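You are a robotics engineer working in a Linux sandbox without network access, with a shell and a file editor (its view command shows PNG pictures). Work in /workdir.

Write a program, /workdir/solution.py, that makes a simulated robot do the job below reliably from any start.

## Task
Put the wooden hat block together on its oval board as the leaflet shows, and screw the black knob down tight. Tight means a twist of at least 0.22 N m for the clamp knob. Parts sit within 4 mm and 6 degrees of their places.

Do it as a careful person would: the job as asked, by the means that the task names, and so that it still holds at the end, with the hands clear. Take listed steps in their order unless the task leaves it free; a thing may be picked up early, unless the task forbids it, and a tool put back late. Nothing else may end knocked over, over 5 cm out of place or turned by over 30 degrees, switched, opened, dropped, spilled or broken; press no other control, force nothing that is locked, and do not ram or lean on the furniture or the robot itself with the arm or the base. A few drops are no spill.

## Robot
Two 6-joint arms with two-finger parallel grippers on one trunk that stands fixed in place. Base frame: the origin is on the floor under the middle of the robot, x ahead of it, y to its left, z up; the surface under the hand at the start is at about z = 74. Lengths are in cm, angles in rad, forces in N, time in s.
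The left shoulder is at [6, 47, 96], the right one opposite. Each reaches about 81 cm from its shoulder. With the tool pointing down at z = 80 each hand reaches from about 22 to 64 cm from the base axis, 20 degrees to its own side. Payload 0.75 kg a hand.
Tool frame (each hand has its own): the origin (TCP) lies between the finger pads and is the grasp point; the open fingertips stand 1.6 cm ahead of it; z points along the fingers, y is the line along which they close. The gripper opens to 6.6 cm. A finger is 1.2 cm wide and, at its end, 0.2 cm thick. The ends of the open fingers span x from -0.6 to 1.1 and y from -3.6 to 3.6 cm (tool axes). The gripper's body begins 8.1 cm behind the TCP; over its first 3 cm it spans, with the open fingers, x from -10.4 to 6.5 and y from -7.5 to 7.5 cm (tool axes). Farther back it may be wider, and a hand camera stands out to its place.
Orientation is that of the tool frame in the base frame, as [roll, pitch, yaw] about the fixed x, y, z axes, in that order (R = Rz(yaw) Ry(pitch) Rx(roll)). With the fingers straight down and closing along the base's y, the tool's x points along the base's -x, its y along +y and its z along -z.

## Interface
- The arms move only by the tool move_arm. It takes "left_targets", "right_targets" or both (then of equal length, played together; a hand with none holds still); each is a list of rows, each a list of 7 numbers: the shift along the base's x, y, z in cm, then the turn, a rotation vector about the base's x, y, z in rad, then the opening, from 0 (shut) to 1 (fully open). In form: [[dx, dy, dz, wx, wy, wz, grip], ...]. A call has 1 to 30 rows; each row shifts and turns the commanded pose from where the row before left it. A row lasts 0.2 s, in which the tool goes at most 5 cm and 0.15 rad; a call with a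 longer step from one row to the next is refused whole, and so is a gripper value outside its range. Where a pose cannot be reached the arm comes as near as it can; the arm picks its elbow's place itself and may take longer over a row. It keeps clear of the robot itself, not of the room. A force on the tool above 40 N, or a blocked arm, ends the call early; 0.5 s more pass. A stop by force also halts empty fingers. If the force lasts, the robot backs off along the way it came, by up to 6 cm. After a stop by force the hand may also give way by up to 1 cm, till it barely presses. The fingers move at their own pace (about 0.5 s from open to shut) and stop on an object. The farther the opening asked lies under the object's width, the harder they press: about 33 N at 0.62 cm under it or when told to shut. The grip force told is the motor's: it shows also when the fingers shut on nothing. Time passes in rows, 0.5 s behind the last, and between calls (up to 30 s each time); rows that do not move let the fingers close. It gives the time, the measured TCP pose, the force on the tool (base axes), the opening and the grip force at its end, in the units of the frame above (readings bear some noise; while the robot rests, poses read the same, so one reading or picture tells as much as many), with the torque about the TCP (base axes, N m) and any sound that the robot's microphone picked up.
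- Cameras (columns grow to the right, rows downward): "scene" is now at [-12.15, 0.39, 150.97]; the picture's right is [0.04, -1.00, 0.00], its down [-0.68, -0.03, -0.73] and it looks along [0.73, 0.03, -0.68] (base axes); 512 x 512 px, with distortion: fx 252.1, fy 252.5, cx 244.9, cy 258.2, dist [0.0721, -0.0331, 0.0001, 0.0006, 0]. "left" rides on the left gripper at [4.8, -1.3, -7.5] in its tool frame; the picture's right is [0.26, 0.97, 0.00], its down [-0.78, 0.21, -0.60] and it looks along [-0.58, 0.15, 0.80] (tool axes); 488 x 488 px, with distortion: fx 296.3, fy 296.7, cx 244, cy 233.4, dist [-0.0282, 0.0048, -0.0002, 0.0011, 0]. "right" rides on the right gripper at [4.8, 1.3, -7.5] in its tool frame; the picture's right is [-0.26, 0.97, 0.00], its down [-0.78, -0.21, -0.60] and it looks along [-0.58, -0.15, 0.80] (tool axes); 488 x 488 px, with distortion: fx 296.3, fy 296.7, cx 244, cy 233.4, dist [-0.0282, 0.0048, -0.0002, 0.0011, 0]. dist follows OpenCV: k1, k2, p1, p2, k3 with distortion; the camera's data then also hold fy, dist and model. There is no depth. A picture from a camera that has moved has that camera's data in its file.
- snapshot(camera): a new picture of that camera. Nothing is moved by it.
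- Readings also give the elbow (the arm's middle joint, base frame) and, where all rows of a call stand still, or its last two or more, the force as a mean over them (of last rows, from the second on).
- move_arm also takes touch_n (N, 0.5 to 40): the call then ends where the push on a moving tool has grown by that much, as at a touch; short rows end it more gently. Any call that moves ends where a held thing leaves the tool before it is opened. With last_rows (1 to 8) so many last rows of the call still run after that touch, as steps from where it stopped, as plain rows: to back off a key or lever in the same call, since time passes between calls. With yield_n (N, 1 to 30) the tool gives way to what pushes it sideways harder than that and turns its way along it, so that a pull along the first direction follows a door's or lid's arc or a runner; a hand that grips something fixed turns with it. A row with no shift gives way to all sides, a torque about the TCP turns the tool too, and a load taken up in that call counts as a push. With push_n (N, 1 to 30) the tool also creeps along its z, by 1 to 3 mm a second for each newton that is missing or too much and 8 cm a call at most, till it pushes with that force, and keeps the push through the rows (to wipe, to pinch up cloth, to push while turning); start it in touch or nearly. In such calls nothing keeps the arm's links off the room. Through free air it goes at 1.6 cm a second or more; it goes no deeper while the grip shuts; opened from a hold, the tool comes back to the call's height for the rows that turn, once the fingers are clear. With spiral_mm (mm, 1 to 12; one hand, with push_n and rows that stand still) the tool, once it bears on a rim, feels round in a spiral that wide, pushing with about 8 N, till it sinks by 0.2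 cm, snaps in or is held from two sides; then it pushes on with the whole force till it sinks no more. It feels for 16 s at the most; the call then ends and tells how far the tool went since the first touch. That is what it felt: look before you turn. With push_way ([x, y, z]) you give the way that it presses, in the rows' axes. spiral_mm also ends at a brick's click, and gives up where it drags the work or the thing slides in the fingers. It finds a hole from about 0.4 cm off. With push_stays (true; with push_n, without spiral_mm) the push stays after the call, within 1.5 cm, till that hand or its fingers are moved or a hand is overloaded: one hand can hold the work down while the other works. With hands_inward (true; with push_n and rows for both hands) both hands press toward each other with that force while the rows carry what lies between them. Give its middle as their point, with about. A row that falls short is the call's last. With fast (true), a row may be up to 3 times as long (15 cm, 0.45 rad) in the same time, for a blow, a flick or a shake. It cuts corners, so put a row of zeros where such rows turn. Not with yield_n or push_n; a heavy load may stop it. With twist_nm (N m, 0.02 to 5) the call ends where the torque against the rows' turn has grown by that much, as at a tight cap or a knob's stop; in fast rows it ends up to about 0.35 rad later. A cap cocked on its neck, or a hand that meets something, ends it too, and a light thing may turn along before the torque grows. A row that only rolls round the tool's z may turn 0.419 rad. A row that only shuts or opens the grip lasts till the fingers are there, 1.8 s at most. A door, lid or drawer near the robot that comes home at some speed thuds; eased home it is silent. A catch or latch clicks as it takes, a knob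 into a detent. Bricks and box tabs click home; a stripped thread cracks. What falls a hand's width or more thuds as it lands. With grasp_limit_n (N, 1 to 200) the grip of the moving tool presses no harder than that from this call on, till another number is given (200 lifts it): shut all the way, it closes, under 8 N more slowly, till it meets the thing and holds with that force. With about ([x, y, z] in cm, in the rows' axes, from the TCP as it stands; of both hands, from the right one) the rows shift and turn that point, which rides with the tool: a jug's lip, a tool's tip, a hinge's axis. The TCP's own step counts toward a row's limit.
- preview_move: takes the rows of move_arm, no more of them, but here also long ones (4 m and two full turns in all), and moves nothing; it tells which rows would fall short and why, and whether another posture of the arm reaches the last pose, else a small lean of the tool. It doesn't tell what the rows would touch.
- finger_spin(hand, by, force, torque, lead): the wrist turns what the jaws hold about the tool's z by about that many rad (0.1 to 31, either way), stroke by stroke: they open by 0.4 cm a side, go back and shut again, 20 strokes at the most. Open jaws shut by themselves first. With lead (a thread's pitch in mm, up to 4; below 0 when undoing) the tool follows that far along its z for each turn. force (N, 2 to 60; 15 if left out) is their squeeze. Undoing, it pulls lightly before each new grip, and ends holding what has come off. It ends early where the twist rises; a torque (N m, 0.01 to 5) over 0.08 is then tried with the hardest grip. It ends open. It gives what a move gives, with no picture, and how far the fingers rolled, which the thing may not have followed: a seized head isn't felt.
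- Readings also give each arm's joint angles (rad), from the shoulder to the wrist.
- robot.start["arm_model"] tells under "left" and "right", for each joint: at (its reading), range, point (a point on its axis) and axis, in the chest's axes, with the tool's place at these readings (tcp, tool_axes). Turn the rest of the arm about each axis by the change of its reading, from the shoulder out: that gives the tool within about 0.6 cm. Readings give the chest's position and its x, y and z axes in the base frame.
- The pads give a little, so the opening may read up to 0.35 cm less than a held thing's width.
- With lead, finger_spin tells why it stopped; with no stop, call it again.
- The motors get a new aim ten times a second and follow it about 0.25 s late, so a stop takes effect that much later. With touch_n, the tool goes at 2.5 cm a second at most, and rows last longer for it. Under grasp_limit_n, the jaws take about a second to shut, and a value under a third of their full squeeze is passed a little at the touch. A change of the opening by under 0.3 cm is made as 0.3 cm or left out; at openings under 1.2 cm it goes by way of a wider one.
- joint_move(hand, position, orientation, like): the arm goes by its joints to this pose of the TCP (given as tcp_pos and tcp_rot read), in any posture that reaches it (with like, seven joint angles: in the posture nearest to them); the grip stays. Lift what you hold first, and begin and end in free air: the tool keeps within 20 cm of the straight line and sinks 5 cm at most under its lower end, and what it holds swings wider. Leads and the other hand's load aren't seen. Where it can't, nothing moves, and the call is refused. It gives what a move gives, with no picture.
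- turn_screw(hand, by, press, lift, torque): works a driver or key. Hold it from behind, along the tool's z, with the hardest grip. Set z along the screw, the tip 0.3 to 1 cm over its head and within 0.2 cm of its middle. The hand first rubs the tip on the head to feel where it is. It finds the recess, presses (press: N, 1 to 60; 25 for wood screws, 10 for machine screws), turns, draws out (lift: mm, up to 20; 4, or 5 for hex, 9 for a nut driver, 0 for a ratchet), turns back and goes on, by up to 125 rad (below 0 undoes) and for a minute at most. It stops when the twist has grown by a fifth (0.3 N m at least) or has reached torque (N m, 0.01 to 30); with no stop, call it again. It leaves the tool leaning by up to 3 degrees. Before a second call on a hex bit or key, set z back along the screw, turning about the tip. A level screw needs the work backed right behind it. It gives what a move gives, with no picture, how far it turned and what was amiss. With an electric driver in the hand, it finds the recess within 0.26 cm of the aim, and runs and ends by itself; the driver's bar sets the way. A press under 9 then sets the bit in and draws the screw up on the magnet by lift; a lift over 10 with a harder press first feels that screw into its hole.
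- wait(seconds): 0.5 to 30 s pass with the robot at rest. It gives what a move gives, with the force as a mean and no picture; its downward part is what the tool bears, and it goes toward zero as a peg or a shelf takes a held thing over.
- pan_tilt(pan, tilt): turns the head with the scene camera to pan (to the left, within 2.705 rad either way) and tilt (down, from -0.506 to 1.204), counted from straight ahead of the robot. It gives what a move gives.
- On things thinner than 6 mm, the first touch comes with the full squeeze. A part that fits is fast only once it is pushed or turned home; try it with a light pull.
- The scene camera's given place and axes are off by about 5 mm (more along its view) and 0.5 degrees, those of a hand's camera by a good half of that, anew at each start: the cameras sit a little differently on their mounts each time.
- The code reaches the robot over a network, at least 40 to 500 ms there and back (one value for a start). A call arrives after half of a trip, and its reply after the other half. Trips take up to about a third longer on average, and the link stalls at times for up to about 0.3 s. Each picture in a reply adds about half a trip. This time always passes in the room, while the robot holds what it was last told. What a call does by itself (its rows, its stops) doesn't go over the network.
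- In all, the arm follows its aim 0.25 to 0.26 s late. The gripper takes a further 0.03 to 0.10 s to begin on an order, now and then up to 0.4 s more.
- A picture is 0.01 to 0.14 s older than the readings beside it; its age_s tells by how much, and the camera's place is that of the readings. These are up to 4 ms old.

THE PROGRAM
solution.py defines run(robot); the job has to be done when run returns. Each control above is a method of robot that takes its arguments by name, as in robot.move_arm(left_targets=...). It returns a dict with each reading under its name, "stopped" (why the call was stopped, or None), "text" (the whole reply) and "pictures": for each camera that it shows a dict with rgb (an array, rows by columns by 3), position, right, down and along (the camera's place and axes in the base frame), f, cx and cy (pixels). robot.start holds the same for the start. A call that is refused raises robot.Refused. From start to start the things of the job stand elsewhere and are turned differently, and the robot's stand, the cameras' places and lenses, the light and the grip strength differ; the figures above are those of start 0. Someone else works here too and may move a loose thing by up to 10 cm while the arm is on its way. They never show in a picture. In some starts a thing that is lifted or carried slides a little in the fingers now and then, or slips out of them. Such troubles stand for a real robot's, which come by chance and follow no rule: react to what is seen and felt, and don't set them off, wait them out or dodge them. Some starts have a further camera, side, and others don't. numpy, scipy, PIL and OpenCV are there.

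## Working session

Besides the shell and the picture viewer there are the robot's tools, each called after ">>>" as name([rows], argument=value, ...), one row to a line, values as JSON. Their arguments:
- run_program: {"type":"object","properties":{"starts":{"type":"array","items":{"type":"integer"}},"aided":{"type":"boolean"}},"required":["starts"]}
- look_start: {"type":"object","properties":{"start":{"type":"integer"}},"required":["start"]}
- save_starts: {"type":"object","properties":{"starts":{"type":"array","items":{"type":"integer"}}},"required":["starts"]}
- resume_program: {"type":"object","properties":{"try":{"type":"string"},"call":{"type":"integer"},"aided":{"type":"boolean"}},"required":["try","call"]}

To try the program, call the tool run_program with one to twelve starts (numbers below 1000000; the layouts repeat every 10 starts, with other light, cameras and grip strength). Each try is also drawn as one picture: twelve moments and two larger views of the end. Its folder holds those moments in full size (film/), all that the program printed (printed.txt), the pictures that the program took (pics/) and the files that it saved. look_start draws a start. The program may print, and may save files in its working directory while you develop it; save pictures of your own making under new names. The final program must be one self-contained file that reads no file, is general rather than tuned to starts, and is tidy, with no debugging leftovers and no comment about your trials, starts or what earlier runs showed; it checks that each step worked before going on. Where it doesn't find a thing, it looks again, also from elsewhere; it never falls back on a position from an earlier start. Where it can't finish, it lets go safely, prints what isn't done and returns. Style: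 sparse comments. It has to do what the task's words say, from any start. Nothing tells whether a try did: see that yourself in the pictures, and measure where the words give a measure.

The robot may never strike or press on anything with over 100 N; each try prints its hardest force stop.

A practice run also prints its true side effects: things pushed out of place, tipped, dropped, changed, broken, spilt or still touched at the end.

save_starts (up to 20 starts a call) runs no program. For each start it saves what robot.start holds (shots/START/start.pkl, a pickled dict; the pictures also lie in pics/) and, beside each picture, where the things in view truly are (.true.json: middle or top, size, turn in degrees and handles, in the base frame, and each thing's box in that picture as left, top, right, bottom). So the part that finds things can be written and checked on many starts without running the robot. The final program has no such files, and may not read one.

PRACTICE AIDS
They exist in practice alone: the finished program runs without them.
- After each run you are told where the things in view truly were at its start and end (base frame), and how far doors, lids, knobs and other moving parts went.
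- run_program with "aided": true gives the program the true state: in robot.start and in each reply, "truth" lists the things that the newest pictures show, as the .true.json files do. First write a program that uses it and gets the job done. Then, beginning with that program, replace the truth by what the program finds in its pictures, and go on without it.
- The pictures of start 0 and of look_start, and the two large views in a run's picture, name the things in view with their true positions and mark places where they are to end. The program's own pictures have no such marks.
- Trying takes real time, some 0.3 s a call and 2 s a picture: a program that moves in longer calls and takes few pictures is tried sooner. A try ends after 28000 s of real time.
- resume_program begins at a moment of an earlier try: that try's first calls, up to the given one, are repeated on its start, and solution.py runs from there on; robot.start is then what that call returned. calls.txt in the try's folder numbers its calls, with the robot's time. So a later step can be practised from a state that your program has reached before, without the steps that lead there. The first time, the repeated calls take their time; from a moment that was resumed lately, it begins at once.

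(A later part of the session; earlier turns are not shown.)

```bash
                arm.glide(tool(low if low > 0.1 else -0.4, offset), 0.6)
                self.watch(arm)
                if self.miss(name, k)[2] < low + 0.4:
                    break
            arm.glide(tool(entry + 1.0, offset), 0.8)
        else:
            raise Trouble(f"the {TITLES[kind]} does not go in")
        self.let_go(arm, shifted(self.belief.pose(name), -low * UP), FREE, "board")
        self.seated[name] = k
        self.observe(self.look(arm.hand), ["board", *self.seated])

    def step(self, kind):
        self.survey()
        name, k = self.choose(kind)
        arm, stop = self.pick(name, k)
        if stop is None:
            self.insert(arm, k)
        else:
            self.set_down(arm, stop)

    def prepare(self):
        self.clear_view()
        self.survey()
        for hand in HANDS:
            self.calibrate(hand)

    def clear_view(self):
        """Swings both hands aside at their height, and aims the head at the table."""
        for hand, arm in self.arms.items():
            side = np.sign(SHOULDERS[hand][1])
            arm.rise(max(0, 104 - arm.pose()[2, 3]), 3)
            arm.glide(frame(about(2, 0.2 * side) @ DOWN, (27, 56 * side, 108)), 3)
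        self.call("pan_tilt", pan=0.0, tilt=0.9)


BIAS = dict(side=(0, -0.05, 0, 0, 0, 0), end=(-0.12, 0, 0, 0, 0, 0))


def run(robot):
    job = Job(robot)
    job.prepare()
    for kind in SEATS:
        while sum(kind_of(name) == kind for name in job.seated) < (2 if kind in PAIRS else 1):
            job.step(kind)
E
cat > dbg.py <<'E'
import pickle as _pk, os as _os, time as _tm, traceback as _tb, functools as _ft, sys as _sys
np.set_printoptions(precision=3, suppress=True, linewidth=200)
_NAMES={'block board':'board','long brim piece':'long','short brim piece':'short','crown side piece':'side','crown end piece':'end','centre block':'centre','dark crease bar':'bar','clamp knob':'knob'}
_S=dict(n=0,log=[],job=None,truth=None,t0=_tm.time(),t=0)
class _Rec:
    def __init__(s,r): s._r=r; s.start=r.start; s.Refused=r.Refused; _S['log'].append(('start',{},dict(r.start)))
    def __getattr__(s,n):
        if n.startswith('_'): raise AttributeError(n)
        def f(**k):
            _S['n']+=1
            try: r=getattr(s._r,n)(**k)
            except s.Refused as e:
                _S['log'].append((n,k,str(e))); _p('REFUSED',n,e); raise
            _S['log'].append((n,k,dict(r))); _S['t']=r.get('time_s',_S['t'])
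            if r.get('truth'): _S['truth']=r['truth']
            if r.get('stopped') or 'short' in r['text'].replace('short brim','') or 'sound' in r['text'] or 'heard' in r['text']:
                _p('NOTE',n,r.get('stopped'),[l for l in r['text'].split('\n') if not l.startswith(('left_','right_','chest','head','time'))])
            return r
        return f
def _p(*a): print('%4d %6.1f'%(_S['n'],_S['t']),*a)
def _f(m): return '(%.2f %.2f %.2f | %.1f %.1f %.1f)'%(*m[:3],*np.degrees(m[3:]))
def _xy(T): return '(%.1f %.1f %.1f %.0f)'%(*T[:3,3],np.degrees(np.arctan2(T[1,0],T[0,0])))
def _wrap(cls,name,after=None,before=None):
    if not hasattr(cls,name): return
    old=getattr(cls,name)
    def new(s,*a,**k):
        if before: before(s,*a,**k)
        r=old(s,*a,**k)
        if after: after(s,r,*a,**k)
        return r
    setattr(cls,name,new)
def _keep(job,shot,tag):
    _S.setdefault('views',[]).append((_S['n'],tag,shot.camera,copy.copy(job.belief).__dict__|dict(P=job.belief.P.astype(np.float32),local=dict(job.belief.local),carrier=dict(job.belief.carrier),joints=dict(job.belief.joints),offsets={h:v.copy() for h,v in job.belief.offsets.items()}),dict(job.gains)))
_fit=fit
def fit(belief,shot,names,widest=10.0):
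    r=_fit(belief,shot,names,widest); _S['shares']=r[1]; return r
def _sh(): return ' '.join('%s:%.2f/%d'%(n.replace(' ',''),*v) for n,v in _S.get('shares',{}).items())
_wrap(Job,'observe',lambda s,r,shot,names,*a:(_keep(s,shot,'observe'),_p('  observe',shot.camera[:5],_sh(),'AMISS %s'%r[1] if r[1] else '')))
_wrap(Job,'look',lambda s,r,c:_S.update(shot=r))
_wrap(Job,'inspect',lambda s,r,shot,name:(_keep(s,shot,'inspect'),_p('  inspect',name,_xy(s.belief.pose(name)))))
def _survey(s,r,*a):
    _keep(s,_S['shot'],'survey'); _p('survey',' '.join(n.replace(' ','')+_xy(s.belief.pose(n)) for n in bodies(s.belief) if n not in s.seated and s.belief.carrier[n] is None),'LOST %s'%s.lost() if s.lost() else '')
_wrap(Job,'survey',_survey)
_wrap(Job,'calibrate',lambda s,r,h:_p('calibrated',h,s.belief.offsets[h][:9],'sd',np.sqrt(np.diag(s.belief.P))[s.belief.slot[h]][:9],'mount',_f(gap(s.belief.local[h+' camera'],s.mounts[h]))))
def _plan(s,r,name,k):
    if r[1] is None: _p('  plan',name,k,'none'); return
    G=GRASPS[kind_of(name)][0][r[2]]
    _p('  plan',name,k,'%.2f'%r[0],r[1],'at',apply(G,PINCH).round(1),'lean %.0f'%np.degrees(np.arcsin(G[2,0])),'' if r[3] is None else 'stop '+_xy(r[3]))
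_wrap(Job,'plan',_plan)
def _watch(s,r,arm):
    n=arm.load; k=min((0,1),key=lambda k:norm(s.miss(n,k)))
    _p('  held',n,'w %.2f'%arm.width,'in hand',_f(gap(s.belief.local[n],_S.get('held',s.belief.local[n]))),'slack',_f(s.belief.offsets[arm.hand][9:]),'miss',_f(s.miss(n,k)) if norm(s.miss(n,k)[:2])<5 else '')
_wrap(Job,'watch',_watch,lambda s,arm:_S.update(held=s.belief.local[arm.load].copy()))
_wrap(Arm,'settle',lambda s,r,goal,*a:_p('  settle',_S['n']-_S['n0'],_f(gap(s.pose(),goal)),'lag',(s.lag*1000).round()),lambda s,*a:_S.update(n0=_S['n']))
_wrap(Arm,'glide',lambda s,r,goal,*a,**k:_p('  glide',_f(gap(s.pose(),goal)),'F',s.job.reply[s.hand+'_force']))
_wrap(Arm,'grip',lambda s,r,o:_p('  grip %.2f -> %.2f'%(o,s.width),s.job.reply[s.hand+'_grasp_force']))
_wrap(Job,'insert',lambda s,r,arm,k:_p('SEATED',' '.join(n.replace(' ','')+_f(s.miss(n,j)) for n,j in s.seated.items())))
def _checkpoint(s,*a):
    r=s.robot; s.robot=None; rep=s.reply; s.reply={k:v for k,v in rep.items() if k!='pictures'}
    arms=s.arms; s.arms={h:{k:v for k,v in a.__dict__.items() if k!='job'} for h,a in arms.items()}; b=s.belief; s.belief=b.__dict__
    _pk.dump(s.__dict__,open('cp_%d.pkl'%_S['n'],'wb')); s.robot,s.arms,s.belief,s.reply=r,arms,b,rep; _p('CHECKPOINT',a,'real %.0f'%(_tm.time()-_S['t0']))
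_wrap(Job,'step',None,_checkpoint)
def _restore(robot,blob,n):
    job=Job.__new__(Job); job.__dict__.update(_pk.loads(blob)); job.robot=robot
    b=Belief(); b.__dict__.update(job.belief); job.belief=b
    for h,d in list(job.arms.items()):
        a=Arm.__new__(Arm); a.__dict__.update(d); a.job=job; job.arms[h]=a
    _S['n']=n; return job
_main=run
def run(robot):
    try: _main(_Rec(robot))
    except Exception: _tb.print_exc(file=_sys.stdout)
    finally:
        _p('END real %.0f cpu %.0f'%(_tm.time()-_S['t0'],_tm.process_time()))
        _pk.dump(dict(log=_S['log'],views=_S.get('views',[])),open('log.pkl','wb'))
E
cd /workdir; sed -i 's/("a row fell short" if "short" in reply\["text"\] else None)/("a row fell short" if "short by" in reply["text"] else None)/' dev/src/3_motion.py; grep -h -i short runs/00*/printed.txt | grep -v brim | head -3; python - <<'E'
import pickle,glob
for f in glob.glob('runs/00[3-7]*/log.pkl'):
    for t,r in pickle.load(open(f,'rb')):
        x=[l for l in r['text'].split('\n') if not l.startswith(('left_','right_','chest','head','time'))]
        if x and t[0]=='move': print(f,r['stopped'],x)
E
cat > /tmp/x1.py <<'E'
def _main(robot):
    job=Job(robot); job.prepare(); job.survey()
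    for kind in SEATS:
        try: _p('choose',job.choose(kind))
        except Trouble as e: _p(e)
    _checkpoint(job)
E
python dev/build.py dbg /tmp/x1.py
```

```text
skip short -1.8 0.5 [ 44.024 -10.291  84.57 ]
left hand would fall short: row 1 (row 1: joint 2 at its end (1 is at the shoulder); short by 40.6 cm and 0.0 rad; no clear posture reaches the last pose from here) [51.946  7.97  88.866] [51.84  7.97 88.83]
runs/005_start4/log.pkl None ["left joints allow a turn about the tool's z of: [4.014, -2.094]"]
runs/005_start4/log.pkl None ["left joints allow a turn about the tool's z of: [3.665, -2.269]"]
runs/005_start4/log.pkl None ["left joints allow a turn about the tool's z of: [3.665, -2.269]"]
runs/005_start4/log.pkl None ["left joints allow a turn about the tool's z of: [3.665, -2.269]"]
runs/005_start4/log.pkl None ["left joints allow a turn about the tool's z of: [3.665, -2.269]"]
runs/005_start4/log.pkl None ["left joints allow a turn about the tool's z of: [3.665, -2.269]"]
runs/005_start4/log.pkl None ["left joints allow a turn about the tool's z of: [3.665, -2.269]"]
runs/005_start4/log.pkl None ["left joints allow a turn about the tool's z of: [3.665, -2.269]"]
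runs/005_start4/log.pkl None ["left joints allow a turn about the tool's z of: [3.665, -2.269]"]
runs/005_start4/log.pkl None ["left joints allow a turn about the tool's z of: [3.665, -2.269]"]
runs/005_start4/log.pkl None ["left joints allow a turn about the tool's z of: [3.665, -2.269]"]
runs/005_start4/log.pkl None ["left joints allow a turn about the tool's z of: [3.665, -2.269]"]
runs/005_start4/log.pkl None ["left joints allow a turn about the tool's z of: [3.665, -2.269]"]
runs/005_start4/log.pkl None ["left joints allow a turn about the tool's z of: [3.665, -2.269]"]
runs/005_start4/log.pkl None ["left joints allow a turn about the tool's z of: [3.665, -2.269]"]
runs/005_start4/log.pkl None ["left joints allow a turn about the tool's z of: [3.665, -2.269]"]
runs/005_start4/log.pkl None ["left joints allow a turn about the tool's z of: [3.665, -2.269]"]
runs/005_start4/log.pkl None ["left joints allow a turn about the tool's z of: [3.665, -2.269]"]
runs/005_start4/log.pkl None ["left joints allow a turn about the tool's z of: [3.665, -2.269]"]
runs/005_start4/log.pkl None ["left joints allow a turn about the tool's z of: [3.665, -2.269]"]
runs/005_start4/log.pkl None ["left joints allow a turn about the tool's z of: [3.665, -2.269]"]
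runs/005_start4/log.pkl None ["left joints allow a turn about the tool's z of: [3.665, -2.269]"]
runs/005_start4/log.pkl None ["left joints allow a turn about the tool's z of: [3.665, -2.269]"]
runs/005_start4/log.pkl None ["left joints allow a turn about the tool's z of: [3.665, -2.269]"]
runs/005_start4/log.pkl None ["left joints allow a turn about the tool's z of: [3.665, -2.269]"]
runs/005_start4/log.pkl None ["left joints allow a turn about the tool's z of: [3.665, -2.269]"]
runs/005_start4/log.pkl None ["left joints allow a turn about the tool's z of: [3.665, -2.269]"]
runs/005_start4/log.pkl None ["left joints allow a turn about the tool's z of: [3.665, -2.269]"]
runs/005_start4/log.pkl None ["left joints allow a turn about the tool's z of: [3.665, -2.269]"]
runs/005_start4/log.pkl None ["left joints allow a turn about the tool's z of: [3.665, -2.269]"]
runs/005_start4/log.pkl None ["left joints allow a turn about the tool's z of: [3.665, -2.269]"]
runs/005_start4/log.pkl None ["left joints allow a turn about the tool's z of: [3.665, -2.269]"]
runs/005_start4/log.pkl None ["left joints allow a turn about the tool's z of: [3.665, -2.269]"]
runs/005_start4/log.pkl None ["left joints allow a turn about the tool's z of: [3.665, -2.269]"]
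runs/005_start4/log.pkl None ["left joints allow a turn about the tool's z of: [3.665, -2.269]"]
runs/005_start4/log.pkl None ["left joints allow a turn about the tool's z of: [3.665, -2.269]"]
runs/005_start4/log.pkl None ["left joints allow a turn about the tool's z of: [3.665, -2.269]"]
runs/005_start4/log.pkl None ["left joints allow a turn about the tool's z of: [3.665, -2.269]"]
runs/005_start4/log.pkl None ["left joints allow a turn about the tool's z of: [3.665, -2.269]"]
runs/005_start4/log.pkl None ["left joints allow a turn about the tool's z of: [3.665, -2.269]"]
runs/005_start4/log.pkl None ["left joints allow a turn about the tool's z of: [3.665, -2.269]"]
runs/005_start4/log.pkl None ["left joints allow a turn about the tool's z of: [3.665, -2.269]"]
runs/005_start4/log.pkl None ["left joints allow a turn about the tool's z of: [3.665, -2.269]"]
runs/005_start4/log.pkl None ["left joints allow a turn about the tool's z of: [3.665, -2.269]"]
runs/005_start4/log.pkl None ["left joints allow a turn about the tool's z of: [3.665, -2.269]"]
runs/005_start4/log.pkl None ["left joints allow a turn about the tool's z of: [3.665, -2.269]"]
runs/005_start4/log.pkl None ["left joints allow a turn about the tool's z of: [3.665, -2.269]"]
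runs/005_start4/log.pkl None ["left joints allow a turn about the tool's z of: [3.665, -2.269]"]
runs/005_start4/log.pkl None ["left joints allow a turn about the tool's z of: [3.665, -2.269]"]
runs/005_start4/log.pkl None ["left joints allow a turn about the tool's z of: [3.665, -2.269]"]
runs/005_start4/log.pkl None ["left joints allow a turn about the tool's z of: [3.665, -2.269]"]
runs/005_start4/log.pkl None ["left joints allow a turn about the tool's z of: [3.665, -2.269]"]
runs/005_start4/log.pkl None ["left joints allow a turn about the tool's z of: [3.665, -2.269]"]
runs/005_start4/log.pkl None ["left joints allow a turn about the tool's z of: [3.665, -2.269]"]
runs/005_start4/log.pkl None ["left joints allow a turn about the tool's z of: [3.665, -2.269]"]
runs/005_start4/log.pkl None ["left joints allow a turn about the tool's z of: [3.665, -2.269]"]
runs/005_start4/log.pkl None ["left joints allow a turn about the tool's z of: [3.665, -2.269]"]
runs/005_start4/log.pkl None ["left joints allow a turn about the tool's z of: [3.665, -2.269]"]
runs/005_start4/log.pkl None ["left joints allow a turn about the tool's z of: [3.665, -2.269]"]
runs/005_start4/log.pkl None ["left joints allow a turn about the tool's z of: [3.665, -2.269]"]
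runs/005_start4/log.pkl None ["left joints allow a turn about the tool's z of: [3.665, -2.269]"]
runs/005_start4/log.pkl None ["left joints allow a turn about the tool's z of: [3.665, -2.269]"]
runs/005_start4/log.pkl None ["left joints allow a turn about the tool's z of: [3.665, -2.269]"]
runs/005_start4/log.pkl None ["left joints allow a turn about the tool's z of: [3.665, -2.269]"]
runs/005_start4/log.pkl None ["left joints allow a turn about the tool's z of: [3.665, -2.269]"]
runs/005_start4/log.pkl None ["left joints allow a turn about the tool's z of: [3.665, -2.269]"]
runs/005_start4/log.pkl None ["left joints allow a turn about the tool's z of: [3.665, -2.269]"]
runs/005_start4/log.pkl None ["left joints allow a turn about the tool's z of: [3.665, -2.269]"]
runs/005_start4/log.pkl None ["left joints allow a turn about the tool's z of: [3.665, -2.269]"]
runs/005_start4/log.pkl None ["left joints allow a turn about the tool's z of: [3.665, -2.269]"]
runs/005_start4/log.pkl None ["left joints allow a turn about the tool's z of: [3.665, -2.269]"]
runs/005_start4/log.pkl None ["left joints allow a turn about the tool's z of: [3.665, -2.269]"]
runs/005_start4/log.pkl None ["left joints allow a turn about the tool's z of: [3.665, -2.269]"]
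runs/005_start4/log.pkl None ["left joints allow a turn about the tool's z of: [3.665, -2.269]"]
runs/005_start4/log.pkl None ["left joints allow a turn about the tool's z of: [3.665, -2.269]"]
runs/005_start4/log.pkl None ["left joints allow a turn about the tool's z of: [3.665, -2.269]"]
runs/005_start4/log.pkl None ["left joints allow a turn about the tool's z of: [3.665, -2.269]"]
runs/005_start4/log.pkl None ["left joints allow a turn about the tool's z of: [3.665, -2.269]"]
runs/005_start4/log.pkl None ["left joints allow a turn about the tool's z of: [3.665, -2.269]"]
runs/005_start4/log.pkl None ["left joints allow a turn about the tool's z of: [3.665, -2.269]"]
runs/005_start4/log.pkl None ["left joints allow a turn about the tool's z of: [3.665, -2.269]"]
runs/005_start4/log.pkl None ["left joints allow a turn about the tool's z of: [3.665, -2.269]"]
runs/005_start4/log.pkl None ["left joints allow a turn about the tool's z of: [3.665, -2.269]"]
runs/005_start4/log.pkl None ["left joints allow a turn about the tool's z of: [3.665, -2.269]"]
runs/005_start4/log.pkl None ["left joints allow a turn about the tool's z of: [3.665, -2.269]"]
runs/005_start4/log.pkl None ["left joints allow a turn about the tool's z of: [3.665, -2.443]"]
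runs/005_start4/log.pkl None ["left joints allow a turn about the tool's z of: [3.665, -2.269]"]
runs/005_start4/log.pkl None ["left joints allow a turn about the tool's z of: [3.665, -2.269]"]
runs/005_start4/log.pkl None ["left joints allow a turn about the tool's z of: [3.665, -2.269]"]
runs/005_start4/log.pkl None ["left joints allow a turn about the tool's z of: [3.665, -2.269]"]
runs/005_start4/log.pkl None ["left joints allow a turn about the tool's z of: [3.665, -2.269]"]
runs/005_start4/log.pkl None ["left joints allow a turn about the tool's z of: [3.665, -2.269]"]
runs/005_start4/log.pkl None ["left joints allow a turn about the tool's z of: [3.665, -2.269]"]
runs/005_start4/log.pkl None ["left joints allow a turn about the tool's z of: [3.665, -2.269]"]
runs/005_start4/log.pkl None ["left joints allow a turn about the tool's z of: [3.665, -2.269]"]
runs/005_start4/log.pkl None ["left joints allow a turn about the tool's z of: [3.665, -2.269]"]
runs/005_start4/log.pkl None ["left joints allow a turn about the tool's z of: [3.665, -2.269]"]
runs/005_start4/log.pkl None ["left joints allow a turn about the tool's z of: [3.665, -2.269]"]
runs/005_start4/log.pkl None ["left joints allow a turn about the tool's z of: [3.665, -2.269]"]
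runs/005_start4/log.pkl None ["left joints allow a turn about the tool's z of: [3.665, -2.269]"]
runs/005_start4/log.pkl None ["left joints allow a turn about the tool's z of: [3.665, -2.269]"]
runs/005_start4/log.pkl None ["left joints allow a turn about the tool's z of: [3.665, -2.269]"]
runs/005_start4/log.pkl None ["left joints allow a turn about the tool's z of: [3.665, -2.269]"]
runs/005_start4/log.pkl None ["left joints allow a turn about the tool's z of: [3.665, -2.269]"]
runs/005_start4/log.pkl None ["left joints allow a turn about the tool's z of: [3.665, -2.269]"]
runs/005_start4/log.pkl None ["left joints allow a turn about the tool's z of: [3.665, -2.269]"]
runs/005_start4/log.pkl None ["left joints allow a turn about the tool's z of: [3.665, -2.269]"]
runs/005_start4/log.pkl None ["left joints allow a turn about the tool's z of: [3.665, -2.269]"]
runs/005_start4/log.pkl None ["left joints allow a turn about the tool's z of: [3.665, -2.269]"]
runs/005_start4/log.pkl None ["left joints allow a turn about the tool's z of: [3.665, -2.269]"]
runs/005_start4/log.pkl None ["left joints allow a turn about the tool's z of: [3.665, -2.269]"]
runs/005_start4/log.pkl None ["left joints allow a turn about the tool's z of: [3.665, -2.269]"]
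runs/005_start4/log.pkl None ["left joints allow a turn about the tool's z of: [3.665, -2.269]"]
runs/005_start4/log.pkl None ["left joints allow a turn about the tool's z of: [3.665, -2.269]"]
runs/005_start4/log.pkl None ["left joints allow a turn about the tool's z of: [3.665, -2.269]"]
runs/005_start4/log.pkl None ["left joints allow a turn about the tool's z of: [3.665, -2.269]"]
runs/005_start4/log.pkl None ["left joints allow a turn about the tool's z of: [3.665, -2.269]"]
runs/005_start4/log.pkl None ["left joints allow a turn about the tool's z of: [3.491, -2.443]"]
runs/005_start4/log.pkl None ["left joints allow a turn about the tool's z of: [3.491, -2.443]"]
runs/005_start4/log.pkl None ["left joints allow a turn about the tool's z of: [3.491, -2.443]"]
runs/005_start4/log.pkl None ["left joints allow a turn about the tool's z of: [3.491, -2.443]"]
runs/005_start4/log.pkl None ["left joints allow a turn about the tool's z of: [3.491, -2.443]"]
runs/005_start4/log.pkl None ["left joints allow a turn about the tool's z of: [3.491, -2.443]"]
runs/005_start4/log.pkl None ["left joints allow a turn about the tool's z of: [3.491, -2.443]"]
runs/005_start4/log.pkl None ["left joints allow a turn about the tool's z of: [3.491, -2.443]"]
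runs/005_start4/log.pkl None ["right joints allow a turn about the tool's z of: [4.189, -1.92]"]
runs/005_start4/log.pkl None ["left joints allow a turn about the tool's z of: [1.396, -4.538]"]
runs/005_start4/log.pkl None ["left joints allow a turn about the tool's z of: [2.269, -3.665]"]
runs/005_start4/log.pkl None ["left joints allow a turn about the tool's z of: [3.142, -2.793]"]
runs/005_start4/log.pkl None ["left joints allow a turn about the tool's z of: [3.84, -2.094]"]
runs/005_start4/log.pkl None ["left joints allow a turn about the tool's z of: [4.712, -1.222]"]
runs/005_start4/log.pkl None ["left joints allow a turn about the tool's z of: [5.585, -0.524]"]
runs/005_start4/log.pkl None ["right joints allow a turn about the tool's z of: [2.443, -3.491]"]
runs/005_start4/log.pkl None ["left joints allow a turn about the tool's z of: [2.269, -3.665]"]
runs/005_start4/log.pkl None ["left joints allow a turn about the tool's z of: [1.745, -4.189]"]
runs/005_start4/log.pkl None ["left joints allow a turn about the tool's z of: [1.745, -4.363]"]
runs/005_start4/log.pkl None ["left joints allow a turn about the tool's z of: [1.571, -4.363]"]
runs/005_start4/log.pkl None ["left joints allow a turn about the tool's z of: [1.571, -4.538]"]
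runs/005_start4/log.pkl None ["left joints allow a turn about the tool's z of: [1.571, -4.363]"]
runs/005_start4/log.pkl None ["left joints allow a turn about the tool's z of: [2.443, -3.665]"]
runs/005_start4/log.pkl None ["left joints allow a turn about the tool's z of: [2.269, -3.665]"]
runs/005_start4/log.pkl None ["left joints allow a turn about the tool's z of: [2.094, -3.84]"]
runs/005_start4/log.pkl None ["left joints allow a turn about the tool's z of: [2.269, -3.84]"]
runs/005_start4/log.pkl None ["left joints allow a turn about the tool's z of: [3.142, -2.793]"]
runs/005_start4/log.pkl None ["left joints allow a turn about the tool's z of: [3.142, -2.793]"]
runs/005_start4/log.pkl None ["left joints allow a turn about the tool's z of: [3.142, -2.793]"]
runs/005_start4/log.pkl None ["left joints allow a turn about the tool's z of: [3.142, -2.793]"]
runs/005_start4/log.pkl None ["left joints allow a turn about the tool's z of: [3.84, -2.094]"]
runs/005_start4/log.pkl None ["left joints allow a turn about the tool's z of: [4.014, -2.094]"]
runs/005_start4/log.pkl None ["left joints allow a turn about the tool's z of: [4.014, -1.92]"]
runs/005_start4/log.pkl None ["left joints allow a turn about the tool's z of: [4.014, -1.92]"]
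runs/005_start4/log.pkl None ["left joints allow a turn about the tool's z of: [4.538, -1.396]"]
runs/005_start4/log.pkl None ["left joints allow a turn about the tool's z of: [4.538, -1.396]"]
< truncated lines 156-369 >
...a turn about the tool's z of: [2.793, -3.316]"]
runs/004_start0/log.pkl None ["left joints allow a turn about the tool's z of: [2.793, -3.316]"]
runs/004_start0/log.pkl None ["left joints allow a turn about the tool's z of: [2.443, -3.665]"]
runs/004_start0/log.pkl None ["left joints allow a turn about the tool's z of: [1.745, -4.363]"]
runs/004_start0/log.pkl None ["left joints allow a turn about the tool's z of: [2.269, -3.665]"]
runs/004_start0/log.pkl None ["left joints allow a turn about the tool's z of: [4.189, -1.745]"]
runs/004_start0/log.pkl None ["left joints allow a turn about the tool's z of: [4.189, -1.745]"]
runs/004_start0/log.pkl None ["left joints allow a turn about the tool's z of: [4.189, -1.745]"]
runs/004_start0/log.pkl None ["left joints allow a turn about the tool's z of: [4.712, -1.222]"]
runs/004_start0/log.pkl None ["left joints allow a turn about the tool's z of: [4.887, -1.047]"]
runs/004_start0/log.pkl None ["left joints allow a turn about the tool's z of: [3.142, -2.967]"]
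runs/004_start0/log.pkl None ["right joints allow a turn about the tool's z of: [0.349, -5.585]"]
runs/004_start0/log.pkl None ["right joints allow a turn about the tool's z of: [0.524, -5.585]"]
runs/004_start0/log.pkl None ["right joints allow a turn about the tool's z of: [0.524, -5.585]"]
runs/004_start0/log.pkl None ["right joints allow a turn about the tool's z of: [0.175, -5.76]"]
runs/004_start0/log.pkl None ["right joints allow a turn about the tool's z of: [0.175, -5.76]"]
runs/004_start0/log.pkl None ["right joints allow a turn about the tool's z of: [0.175, -5.76]"]
runs/004_start0/log.pkl None ["right joints allow a turn about the tool's z of: [1.396, -4.538]"]
runs/004_start0/log.pkl None ["right joints allow a turn about the tool's z of: [1.396, -4.538]"]
runs/004_start0/log.pkl None ["right joints allow a turn about the tool's z of: [1.396, -4.538]"]
runs/004_start0/log.pkl None ["right joints allow a turn about the tool's z of: [0.698, -5.236]"]
runs/004_start0/log.pkl None ["right joints allow a turn about the tool's z of: [0.698, -5.411]"]
runs/004_start0/log.pkl None ["right joints allow a turn about the tool's z of: [0.698, -5.236]"]
runs/004_start0/log.pkl None ["right joints allow a turn about the tool's z of: [2.269, -3.665]"]
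runs/004_start0/log.pkl None ["right joints allow a turn about the tool's z of: [2.269, -3.665]"]
runs/004_start0/log.pkl None ["right joints allow a turn about the tool's z of: [2.269, -3.665]"]
runs/004_start0/log.pkl None ["right joints allow a turn about the tool's z of: [1.396, -4.712]"]
runs/004_start0/log.pkl None ["right joints allow a turn about the tool's z of: [0.698, -0.698]"]
runs/004_start0/log.pkl None ["right joints allow a turn about the tool's z of: [1.222, -4.712]"]
runs/004_start0/log.pkl None ["right joints allow a turn about the tool's z of: [2.967, -2.967]"]
runs/004_start0/log.pkl None ["right joints allow a turn about the tool's z of: [3.142, -2.967]"]
runs/004_start0/log.pkl None ["right joints allow a turn about the tool's z of: [3.142, -2.967]"]
runs/004_start0/log.pkl None ["right joints allow a turn about the tool's z of: [3.316, -2.793]"]
runs/004_start0/log.pkl None ["right joints allow a turn about the tool's z of: [3.84, -2.443]"]
runs/004_start0/log.pkl None ["right joints allow a turn about the tool's z of: [3.316, -2.793]"]
runs/004_start0/log.pkl None ["right joints allow a turn about the tool's z of: [3.84, -2.094]"]
runs/004_start0/log.pkl None ["right joints allow a turn about the tool's z of: [3.84, -2.094]"]
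runs/004_start0/log.pkl None ["right joints allow a turn about the tool's z of: [3.84, -2.094]"]
runs/004_start0/log.pkl None ["right joints allow a turn about the tool's z of: [4.887, -1.222]"]
runs/004_start0/log.pkl None ["right joints allow a turn about the tool's z of: [5.061, -0.873]"]
runs/004_start0/log.pkl None ["right joints allow a turn about the tool's z of: [4.887, -1.047]"]
runs/004_start0/log.pkl None ["right joints allow a turn about the tool's z of: [4.887, -1.222]"]
runs/004_start0/log.pkl None ["right joints allow a turn about the tool's z of: [4.712, -1.222]"]
runs/004_start0/log.pkl None ["right joints allow a turn about the tool's z of: [4.712, -1.222]"]
runs/004_start0/log.pkl None ["right joints allow a turn about the tool's z of: [5.411, -0.698]"]
runs/004_start0/log.pkl None ["right joints allow a turn about the tool's z of: [5.411, -0.524]"]
runs/004_start0/log.pkl None ["right joints allow a turn about the tool's z of: [5.411, -0.524]"]
runs/004_start0/log.pkl None ["right joints allow a turn about the tool's z of: [2.094, -3.84]"]
runs/004_start0/log.pkl None ["right joints allow a turn about the tool's z of: [0.698, -5.411]"]
runs/004_start0/log.pkl None ["right joints allow a turn about the tool's z of: [0.524, -5.411]"]
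runs/004_start0/log.pkl None ["right joints allow a turn about the tool's z of: [0.524, -5.411]"]
runs/004_start0/log.pkl None ["right joints allow a turn about the tool's z of: [1.571, -4.538]"]
runs/004_start0/log.pkl None ["right joints allow a turn about the tool's z of: [1.571, -4.538]"]
runs/004_start0/log.pkl None ["right joints allow a turn about the tool's z of: [1.571, -4.538]"]
runs/004_start0/log.pkl None ["right joints allow a turn about the tool's z of: [1.047, -5.061]"]
runs/004_start0/log.pkl None ["right joints allow a turn about the tool's z of: [0.873, -5.061]"]
runs/004_start0/log.pkl None ["right joints allow a turn about the tool's z of: [0.873, -5.061]"]
runs/004_start0/log.pkl None ["right joints allow a turn about the tool's z of: [2.269, -3.665]"]
runs/004_start0/log.pkl None ["right joints allow a turn about the tool's z of: [2.443, -3.665]"]
runs/004_start0/log.pkl None ["right joints allow a turn about the tool's z of: [2.443, -3.665]"]
runs/004_start0/log.pkl None ["right joints allow a turn about the tool's z of: [1.571, -4.363]"]
runs/004_start0/log.pkl None ["right joints allow a turn about the tool's z of: [1.396, -4.712]"]
runs/004_start0/log.pkl None ["right joints allow a turn about the tool's z of: [1.571, -4.363]"]
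runs/004_start0/log.pkl None ["right joints allow a turn about the tool's z of: [3.142, -2.793]"]
runs/004_start0/log.pkl None ["right joints allow a turn about the tool's z of: [3.142, -2.793]"]
runs/004_start0/log.pkl None ["right joints allow a turn about the tool's z of: [3.142, -2.793]"]
runs/004_start0/log.pkl None ["right joints allow a turn about the tool's z of: [3.665, -2.443]"]
runs/004_start0/log.pkl None ["right joints allow a turn about the tool's z of: [4.189, -1.92]"]
runs/004_start0/log.pkl None ["right joints allow a turn about the tool's z of: [3.665, -2.269]"]
runs/004_start0/log.pkl None ["right joints allow a turn about the tool's z of: [4.014, -1.92]"]
runs/004_start0/log.pkl None ["right joints allow a turn about the tool's z of: [4.014, -1.92]"]
runs/004_start0/log.pkl None ["right joints allow a turn about the tool's z of: [4.014, -1.92]"]
runs/004_start0/log.pkl None ["right joints allow a turn about the tool's z of: [4.712, -1.222]"]
runs/004_start0/log.pkl None ["right joints allow a turn about the tool's z of: [4.887, -1.047]"]
runs/004_start0/log.pkl None ["right joints allow a turn about the tool's z of: [4.887, -1.222]"]
runs/004_start0/log.pkl None ["right joints allow a turn about the tool's z of: [5.061, -1.047]"]
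runs/004_start0/log.pkl None ["right joints allow a turn about the tool's z of: [4.887, -1.047]"]
runs/004_start0/log.pkl None ["right joints allow a turn about the tool's z of: [4.887, -1.047]"]
runs/004_start0/log.pkl None ["right joints allow a turn about the tool's z of: [5.236, -0.698]"]
runs/004_start0/log.pkl None ["right joints allow a turn about the tool's z of: [5.411, -0.524]"]
runs/004_start0/log.pkl None ["right joints allow a turn about the tool's z of: [5.236, -0.698]"]
runs/004_start0/log.pkl None ["right joints allow a turn about the tool's z of: [2.094, -4.014]"]
runs/004_start0/log.pkl None ["right joints allow a turn about the tool's z of: [1.222, -4.887]"]
runs/004_start0/log.pkl None ["right joints allow a turn about the tool's z of: [1.222, -4.887]"]
runs/004_start0/log.pkl None ["right joints allow a turn about the tool's z of: [1.222, -4.887]"]
runs/004_start0/log.pkl None ["right joints allow a turn about the tool's z of: [0.524, -5.411]"]
runs/004_start0/log.pkl None ["right joints allow a turn about the tool's z of: [0.524, -5.411]"]
runs/004_start0/log.pkl None ["right joints allow a turn about the tool's z of: [0.524, -5.411]"]
runs/004_start0/log.pkl None ["right joints allow a turn about the tool's z of: [2.094, -4.014]"]
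runs/004_start0/log.pkl None ["right joints allow a turn about the tool's z of: [2.094, -4.014]"]
runs/004_start0/log.pkl None ["right joints allow a turn about the tool's z of: [2.094, -4.014]"]
runs/004_start0/log.pkl None ["right joints allow a turn about the tool's z of: [1.047, -4.887]"]
runs/004_start0/log.pkl None ["right joints allow a turn about the tool's z of: [1.047, -5.061]"]
runs/004_start0/log.pkl None ["right joints allow a turn about the tool's z of: [1.047, -4.887]"]
runs/004_start0/log.pkl None ["right joints allow a turn about the tool's z of: [2.793, -3.142]"]
runs/004_start0/log.pkl None ["right joints allow a turn about the tool's z of: [2.793, -3.142]"]
runs/004_start0/log.pkl None ["right joints allow a turn about the tool's z of: [2.793, -3.142]"]
runs/004_start0/log.pkl None ["right joints allow a turn about the tool's z of: [2.443, -3.491]"]
runs/004_start0/log.pkl None ["right joints allow a turn about the tool's z of: [2.269, -3.84]"]
runs/004_start0/log.pkl None ["right joints allow a turn about the tool's z of: [2.443, -3.665]"]
runs/004_start0/log.pkl None ["right joints allow a turn about the tool's z of: [3.665, -2.269]"]
runs/004_start0/log.pkl None ["right joints allow a turn about the tool's z of: [3.665, -2.269]"]
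runs/004_start0/log.pkl None ["right joints allow a turn about the tool's z of: [3.665, -2.269]"]
runs/004_start0/log.pkl None ["right joints allow a turn about the tool's z of: [4.538, -1.396]"]
runs/004_start0/log.pkl None ["right joints allow a turn about the tool's z of: [4.712, -1.222]"]
runs/004_start0/log.pkl None ["right joints allow a turn about the tool's z of: [4.712, -1.396]"]
runs/004_start0/log.pkl None ["right joints allow a turn about the tool's z of: [4.538, -1.396]"]
runs/004_start0/log.pkl None ["right joints allow a turn about the tool's z of: [4.538, -1.396]"]
runs/004_start0/log.pkl None ["right joints allow a turn about the tool's z of: [4.538, -1.396]"]
runs/004_start0/log.pkl None ["right joints allow a turn about the tool's z of: [5.236, -0.698]"]
runs/004_start0/log.pkl None ["right joints allow a turn about the tool's z of: [5.236, -0.698]"]
runs/004_start0/log.pkl None ["right joints allow a turn about the tool's z of: [5.236, -0.698]"]
runs/004_start0/log.pkl None ["right joints allow a turn about the tool's z of: [5.585, -0.524]"]
runs/004_start0/log.pkl None ["right joints allow a turn about the tool's z of: [5.411, -0.524]"]
runs/004_start0/log.pkl None ["right joints allow a turn about the tool's z of: [5.76, -0.175]"]
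runs/004_start0/log.pkl None ["right joints allow a turn about the tool's z of: [5.76, -0.175]"]
runs/004_start0/log.pkl None ["right joints allow a turn about the tool's z of: [5.76, -0.175]"]
runs/004_start0/log.pkl None ["right joints allow a turn about the tool's z of: [2.443, -3.491]"]
runs/004_start0/log.pkl None ["right joints allow a turn about the tool's z of: [0.698, -5.236]"]
runs/004_start0/log.pkl None ["right joints allow a turn about the tool's z of: [0.698, -5.236]"]
runs/004_start0/log.pkl None ["right joints allow a turn about the tool's z of: [0.698, -5.236]"]
runs/004_start0/log.pkl None ["right joints allow a turn about the tool's z of: [1.571, -4.363]"]
runs/004_start0/log.pkl None ["right joints allow a turn about the tool's z of: [1.571, -4.363]"]
runs/004_start0/log.pkl None ["right joints allow a turn about the tool's z of: [1.571, -4.363]"]
runs/004_start0/log.pkl None ["right joints allow a turn about the tool's z of: [1.222, -4.712]"]
runs/004_start0/log.pkl None ["right joints allow a turn about the tool's z of: [1.047, -4.887]"]
runs/004_start0/log.pkl None ["right joints allow a turn about the tool's z of: [1.222, -4.887]"]
runs/004_start0/log.pkl None ["right joints allow a turn about the tool's z of: [2.443, -3.491]"]
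runs/004_start0/log.pkl None ["right joints allow a turn about the tool's z of: [2.443, -3.491]"]
runs/004_start0/log.pkl None ["right joints allow a turn about the tool's z of: [2.443, -3.491]"]
runs/004_start0/log.pkl None ["right joints allow a turn about the tool's z of: [1.92, -4.014]"]
runs/004_start0/log.pkl None ["right joints allow a turn about the tool's z of: [1.745, -4.189]"]
runs/004_start0/log.pkl None ["right joints allow a turn about the tool's z of: [1.92, -4.189]"]
runs/004_start0/log.pkl None ["right joints allow a turn about the tool's z of: [3.316, -2.618]"]
runs/004_start0/log.pkl None ["right joints allow a turn about the tool's z of: [3.316, -2.618]"]
runs/004_start0/log.pkl None ["right joints allow a turn about the tool's z of: [3.316, -2.618]"]
runs/004_start0/log.pkl None ["right joints allow a turn about the tool's z of: [3.84, -2.094]"]
runs/004_start0/log.pkl None ["right joints allow a turn about the tool's z of: [4.014, -1.92]"]
runs/004_start0/log.pkl None ["right joints allow a turn about the tool's z of: [3.84, -2.094]"]
runs/004_start0/log.pkl None ["right joints allow a turn about the tool's z of: [4.189, -1.745]"]
runs/004_start0/log.pkl None ["right joints allow a turn about the tool's z of: [4.189, -1.745]"]
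runs/004_start0/log.pkl None ["right joints allow a turn about the tool's z of: [4.189, -1.745]"]
runs/004_start0/log.pkl None ["right joints allow a turn about the tool's z of: [4.712, -1.222]"]
runs/004_start0/log.pkl None ["right joints allow a turn about the tool's z of: [4.887, -1.222]"]
runs/004_start0/log.pkl None ["right joints allow a turn about the tool's z of: [4.712, -1.222]"]
runs/004_start0/log.pkl None ["right joints allow a turn about the tool's z of: [5.236, -0.873]"]
runs/004_start0/log.pkl None ["right joints allow a turn about the tool's z of: [5.061, -0.873]"]
runs/004_start0/log.pkl None ["right joints allow a turn about the tool's z of: [5.061, -0.873]"]
runs/004_start0/log.pkl None ["right joints allow a turn about the tool's z of: [2.094, -3.84]"]
runs/004_start0/log.pkl None ["right joints allow a turn about the tool's z of: [1.92, -4.014]"]
runs/004_start0/log.pkl None ["right joints allow a turn about the tool's z of: [2.094, -3.84]"]
runs/004_start0/log.pkl None ["right joints allow a turn about the tool's z of: [3.665, -2.443]"]
runs/004_start0/log.pkl None ["right joints allow a turn about the tool's z of: [3.665, -2.269]"]
```

>>> run_program(starts=[0])

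```text
start 0: the program ran to its end; ended at 66 s after 25 calls; force stops 0; side effects: none; picture: runs/009_start0/film.png
truly, at the start (base frame, cm): block board middle [46.6, 10.0, 80.8], turned 170.0 degrees; long brim piece middle [31.6, 38.8, 75.1], turned -90.0 degrees; long brim piece middle [31.0, -21.0, 75.1], turned -87.0 degrees; short brim piece middle [43.1, 38.8, 75.1], turned -174.0 degrees; short brim piece middle [41.2, -19.4, 75.1], turned -177.0 degrees; crown side piece middle [62.1, 47.4, 78.6], turned -94.0 degrees; crown side piece middle [51.6, -20.9, 78.6], turned -75.0 degrees; crown end piece middle [53.5, 31.6, 78.2], turned -132.0 degrees; crown end piece middle [62.4, -12.1, 78.2], turned -25.0 degrees; centre block middle [41.4, -41.5, 78.2], turned 80.0 degrees; dark crease bar middle [49.3, 59.5, 75.0], turned -165.0 degrees; clamp knob middle [44.9, 51.2, 75.0], turned 27.0 degrees
truly, at the end (base frame, cm): block board middle [46.6, 10.0, 80.8], turned 170.0 degrees; long brim piece middle [31.6, 38.8, 75.1], turned -90.0 degrees; long brim piece middle [31.0, -21.0, 75.1], turned -87.0 degrees; short brim piece middle [43.1, 38.8, 75.1], turned -174.0 degrees; short brim piece middle [41.2, -19.4, 75.1], turned -177.0 degrees; crown side piece middle [62.1, 47.4, 78.6], turned -94.0 degrees; crown side piece middle [51.6, -20.9, 78.6], turned -75.0 degrees; crown end piece middle [53.5, 31.6, 78.2], turned -132.0 degrees; crown end piece middle [62.4, -12.1, 78.2], turned -25.0 degrees; centre block middle [41.4, -41.5, 78.2], turned 80.0 degrees; dark crease bar middle [49.3, 59.5, 75.0], turned -165.0 degrees; clamp knob middle [44.9, 51.2, 75.0], turned 27.0 degrees
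5 AMISS {'thumb right'}
  23   59.9   observe right fingerright:0.78/75 AMISS {'thumb right'}
  23   59.9 calibrated right [-0.047  0.017  0.    -0.002 -0.032  0.057 -2.784  0.719  1.439] sd [0.008 0.005 0.005 0.002 0.002 0.004 0.494 0.386 0.186] mount (0.02 0.09 0.57 | -0.1 -0.3 0.7)
  25   65.7   observe scene board:0.88/209 
  25   65.7 survey leaflet(80.6 10.5 74.0 -88) board(47.1 9.3 74.0 163) short1(43.2 38.0 74.0 -174) short2(42.2 -20.3 74.0 -176) side1(62.1 46.8 74.0 -94) long1(32.0 -22.0 74.0 -86) long2(31.6 37.9 74.0 -89) end1(53.6 31.0 74.0 -133) side2(52.7 -21.7 74.0 -74) bar1(49.2 58.5 74.0 15) end2(63.3 -12.6 74.0 -23) centre1(42.5 -42.6 74.0 81) knob1(44.5 50.2 74.0 0) hat(76.1 51.0 74.0 0) 
  25   65.7   plan long 1 0 none
  25   65.7   plan long 1 1 0.79 right at [ 0.  -1.5  1. ] lean 20 
  25   65.7   plan long 2 0 0.56 left at [ 0.  -1.5  1. ] lean 10 
  25   65.7   plan long 2 1 1.15 left at [ 0.  -1.5  1.1] lean 15 
  25   65.7 choose ('long 1', 1)
  25   65.7   plan short 1 0 0.05 left at [1. 0. 1.] lean 5 
  25   65.7   plan short 1 1 5.94 left at [1. 0. 1.] lean 5 stop (43.6 37.2 74.0 -30)
  25   65.7   plan short 2 0 1.26 right at [1. 0. 1.] lean 25 
  25   65.7   plan short 2 1 6.05 right at [1. 0. 1.] lean 0 stop (34.8 -7.4 74.0 60)
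  25   65.7 choose ('short 2', 1)
  25   65.7   plan side 1 0 2.72 left at [1.  0.1 6.1] lean 25 
  25   65.7   plan side 1 1 6.25 left at [0.  0.1 6.1] lean 0 stop (61.2 37.2 74.0 -60)
  25   65.7   plan side 2 0 6.62 right at [0.  0.1 6.1] lean 0 stop (28.9 -1.5 74.0 90)
  25   65.7   plan side 2 1 6.31 right at [0.  0.1 6.1] lean 0 stop (31.9 -4.5 74.0 -30)
  25   65.7 choose ('side 2', 1)
  25   65.7   plan end 1 0 0.12 left at [-0.3  0.   7.2] lean 0 
  25   65.7   plan end 1 1 0.78 left at [-0.3  0.   7.2] lean 20 
  25   65.7   plan end 2 0 none
  25   65.7   plan end 2 1 none
  25   65.7 choose ('end 1', 0)
  25   65.7   plan centre 1 0 4.56 right at [0.  0.  7.2] lean 0 stop (31.9 -4.5 74.0 150)
  25   65.7   plan centre 1 1 4.56 right at [0.  0.  7.2] lean 0 stop (31.9 -4.5 74.0 -30)
  25   65.7 choose ('centre 1', 1)
  25   65.7   plan bar 1 0 0.18 left at [0.  0.  1.2] lean 0 
  25   65.7   plan bar 1 1 0.06 left at [0.  0.  1.2] lean 0 
  25   65.7 choose ('bar 1', 1)
  25   65.7   plan knob 1 0 0.03 left at [0.  0.  1.3] lean 5 
  25   65.7   plan knob 1 1 0.05 left at [0.  0.  1.3] lean 5 
  25   65.7 choose ('knob 1', 0)
  25   65.7 CHECKPOINT () real 58
  25   65.7 END real 58 cpu 13
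```

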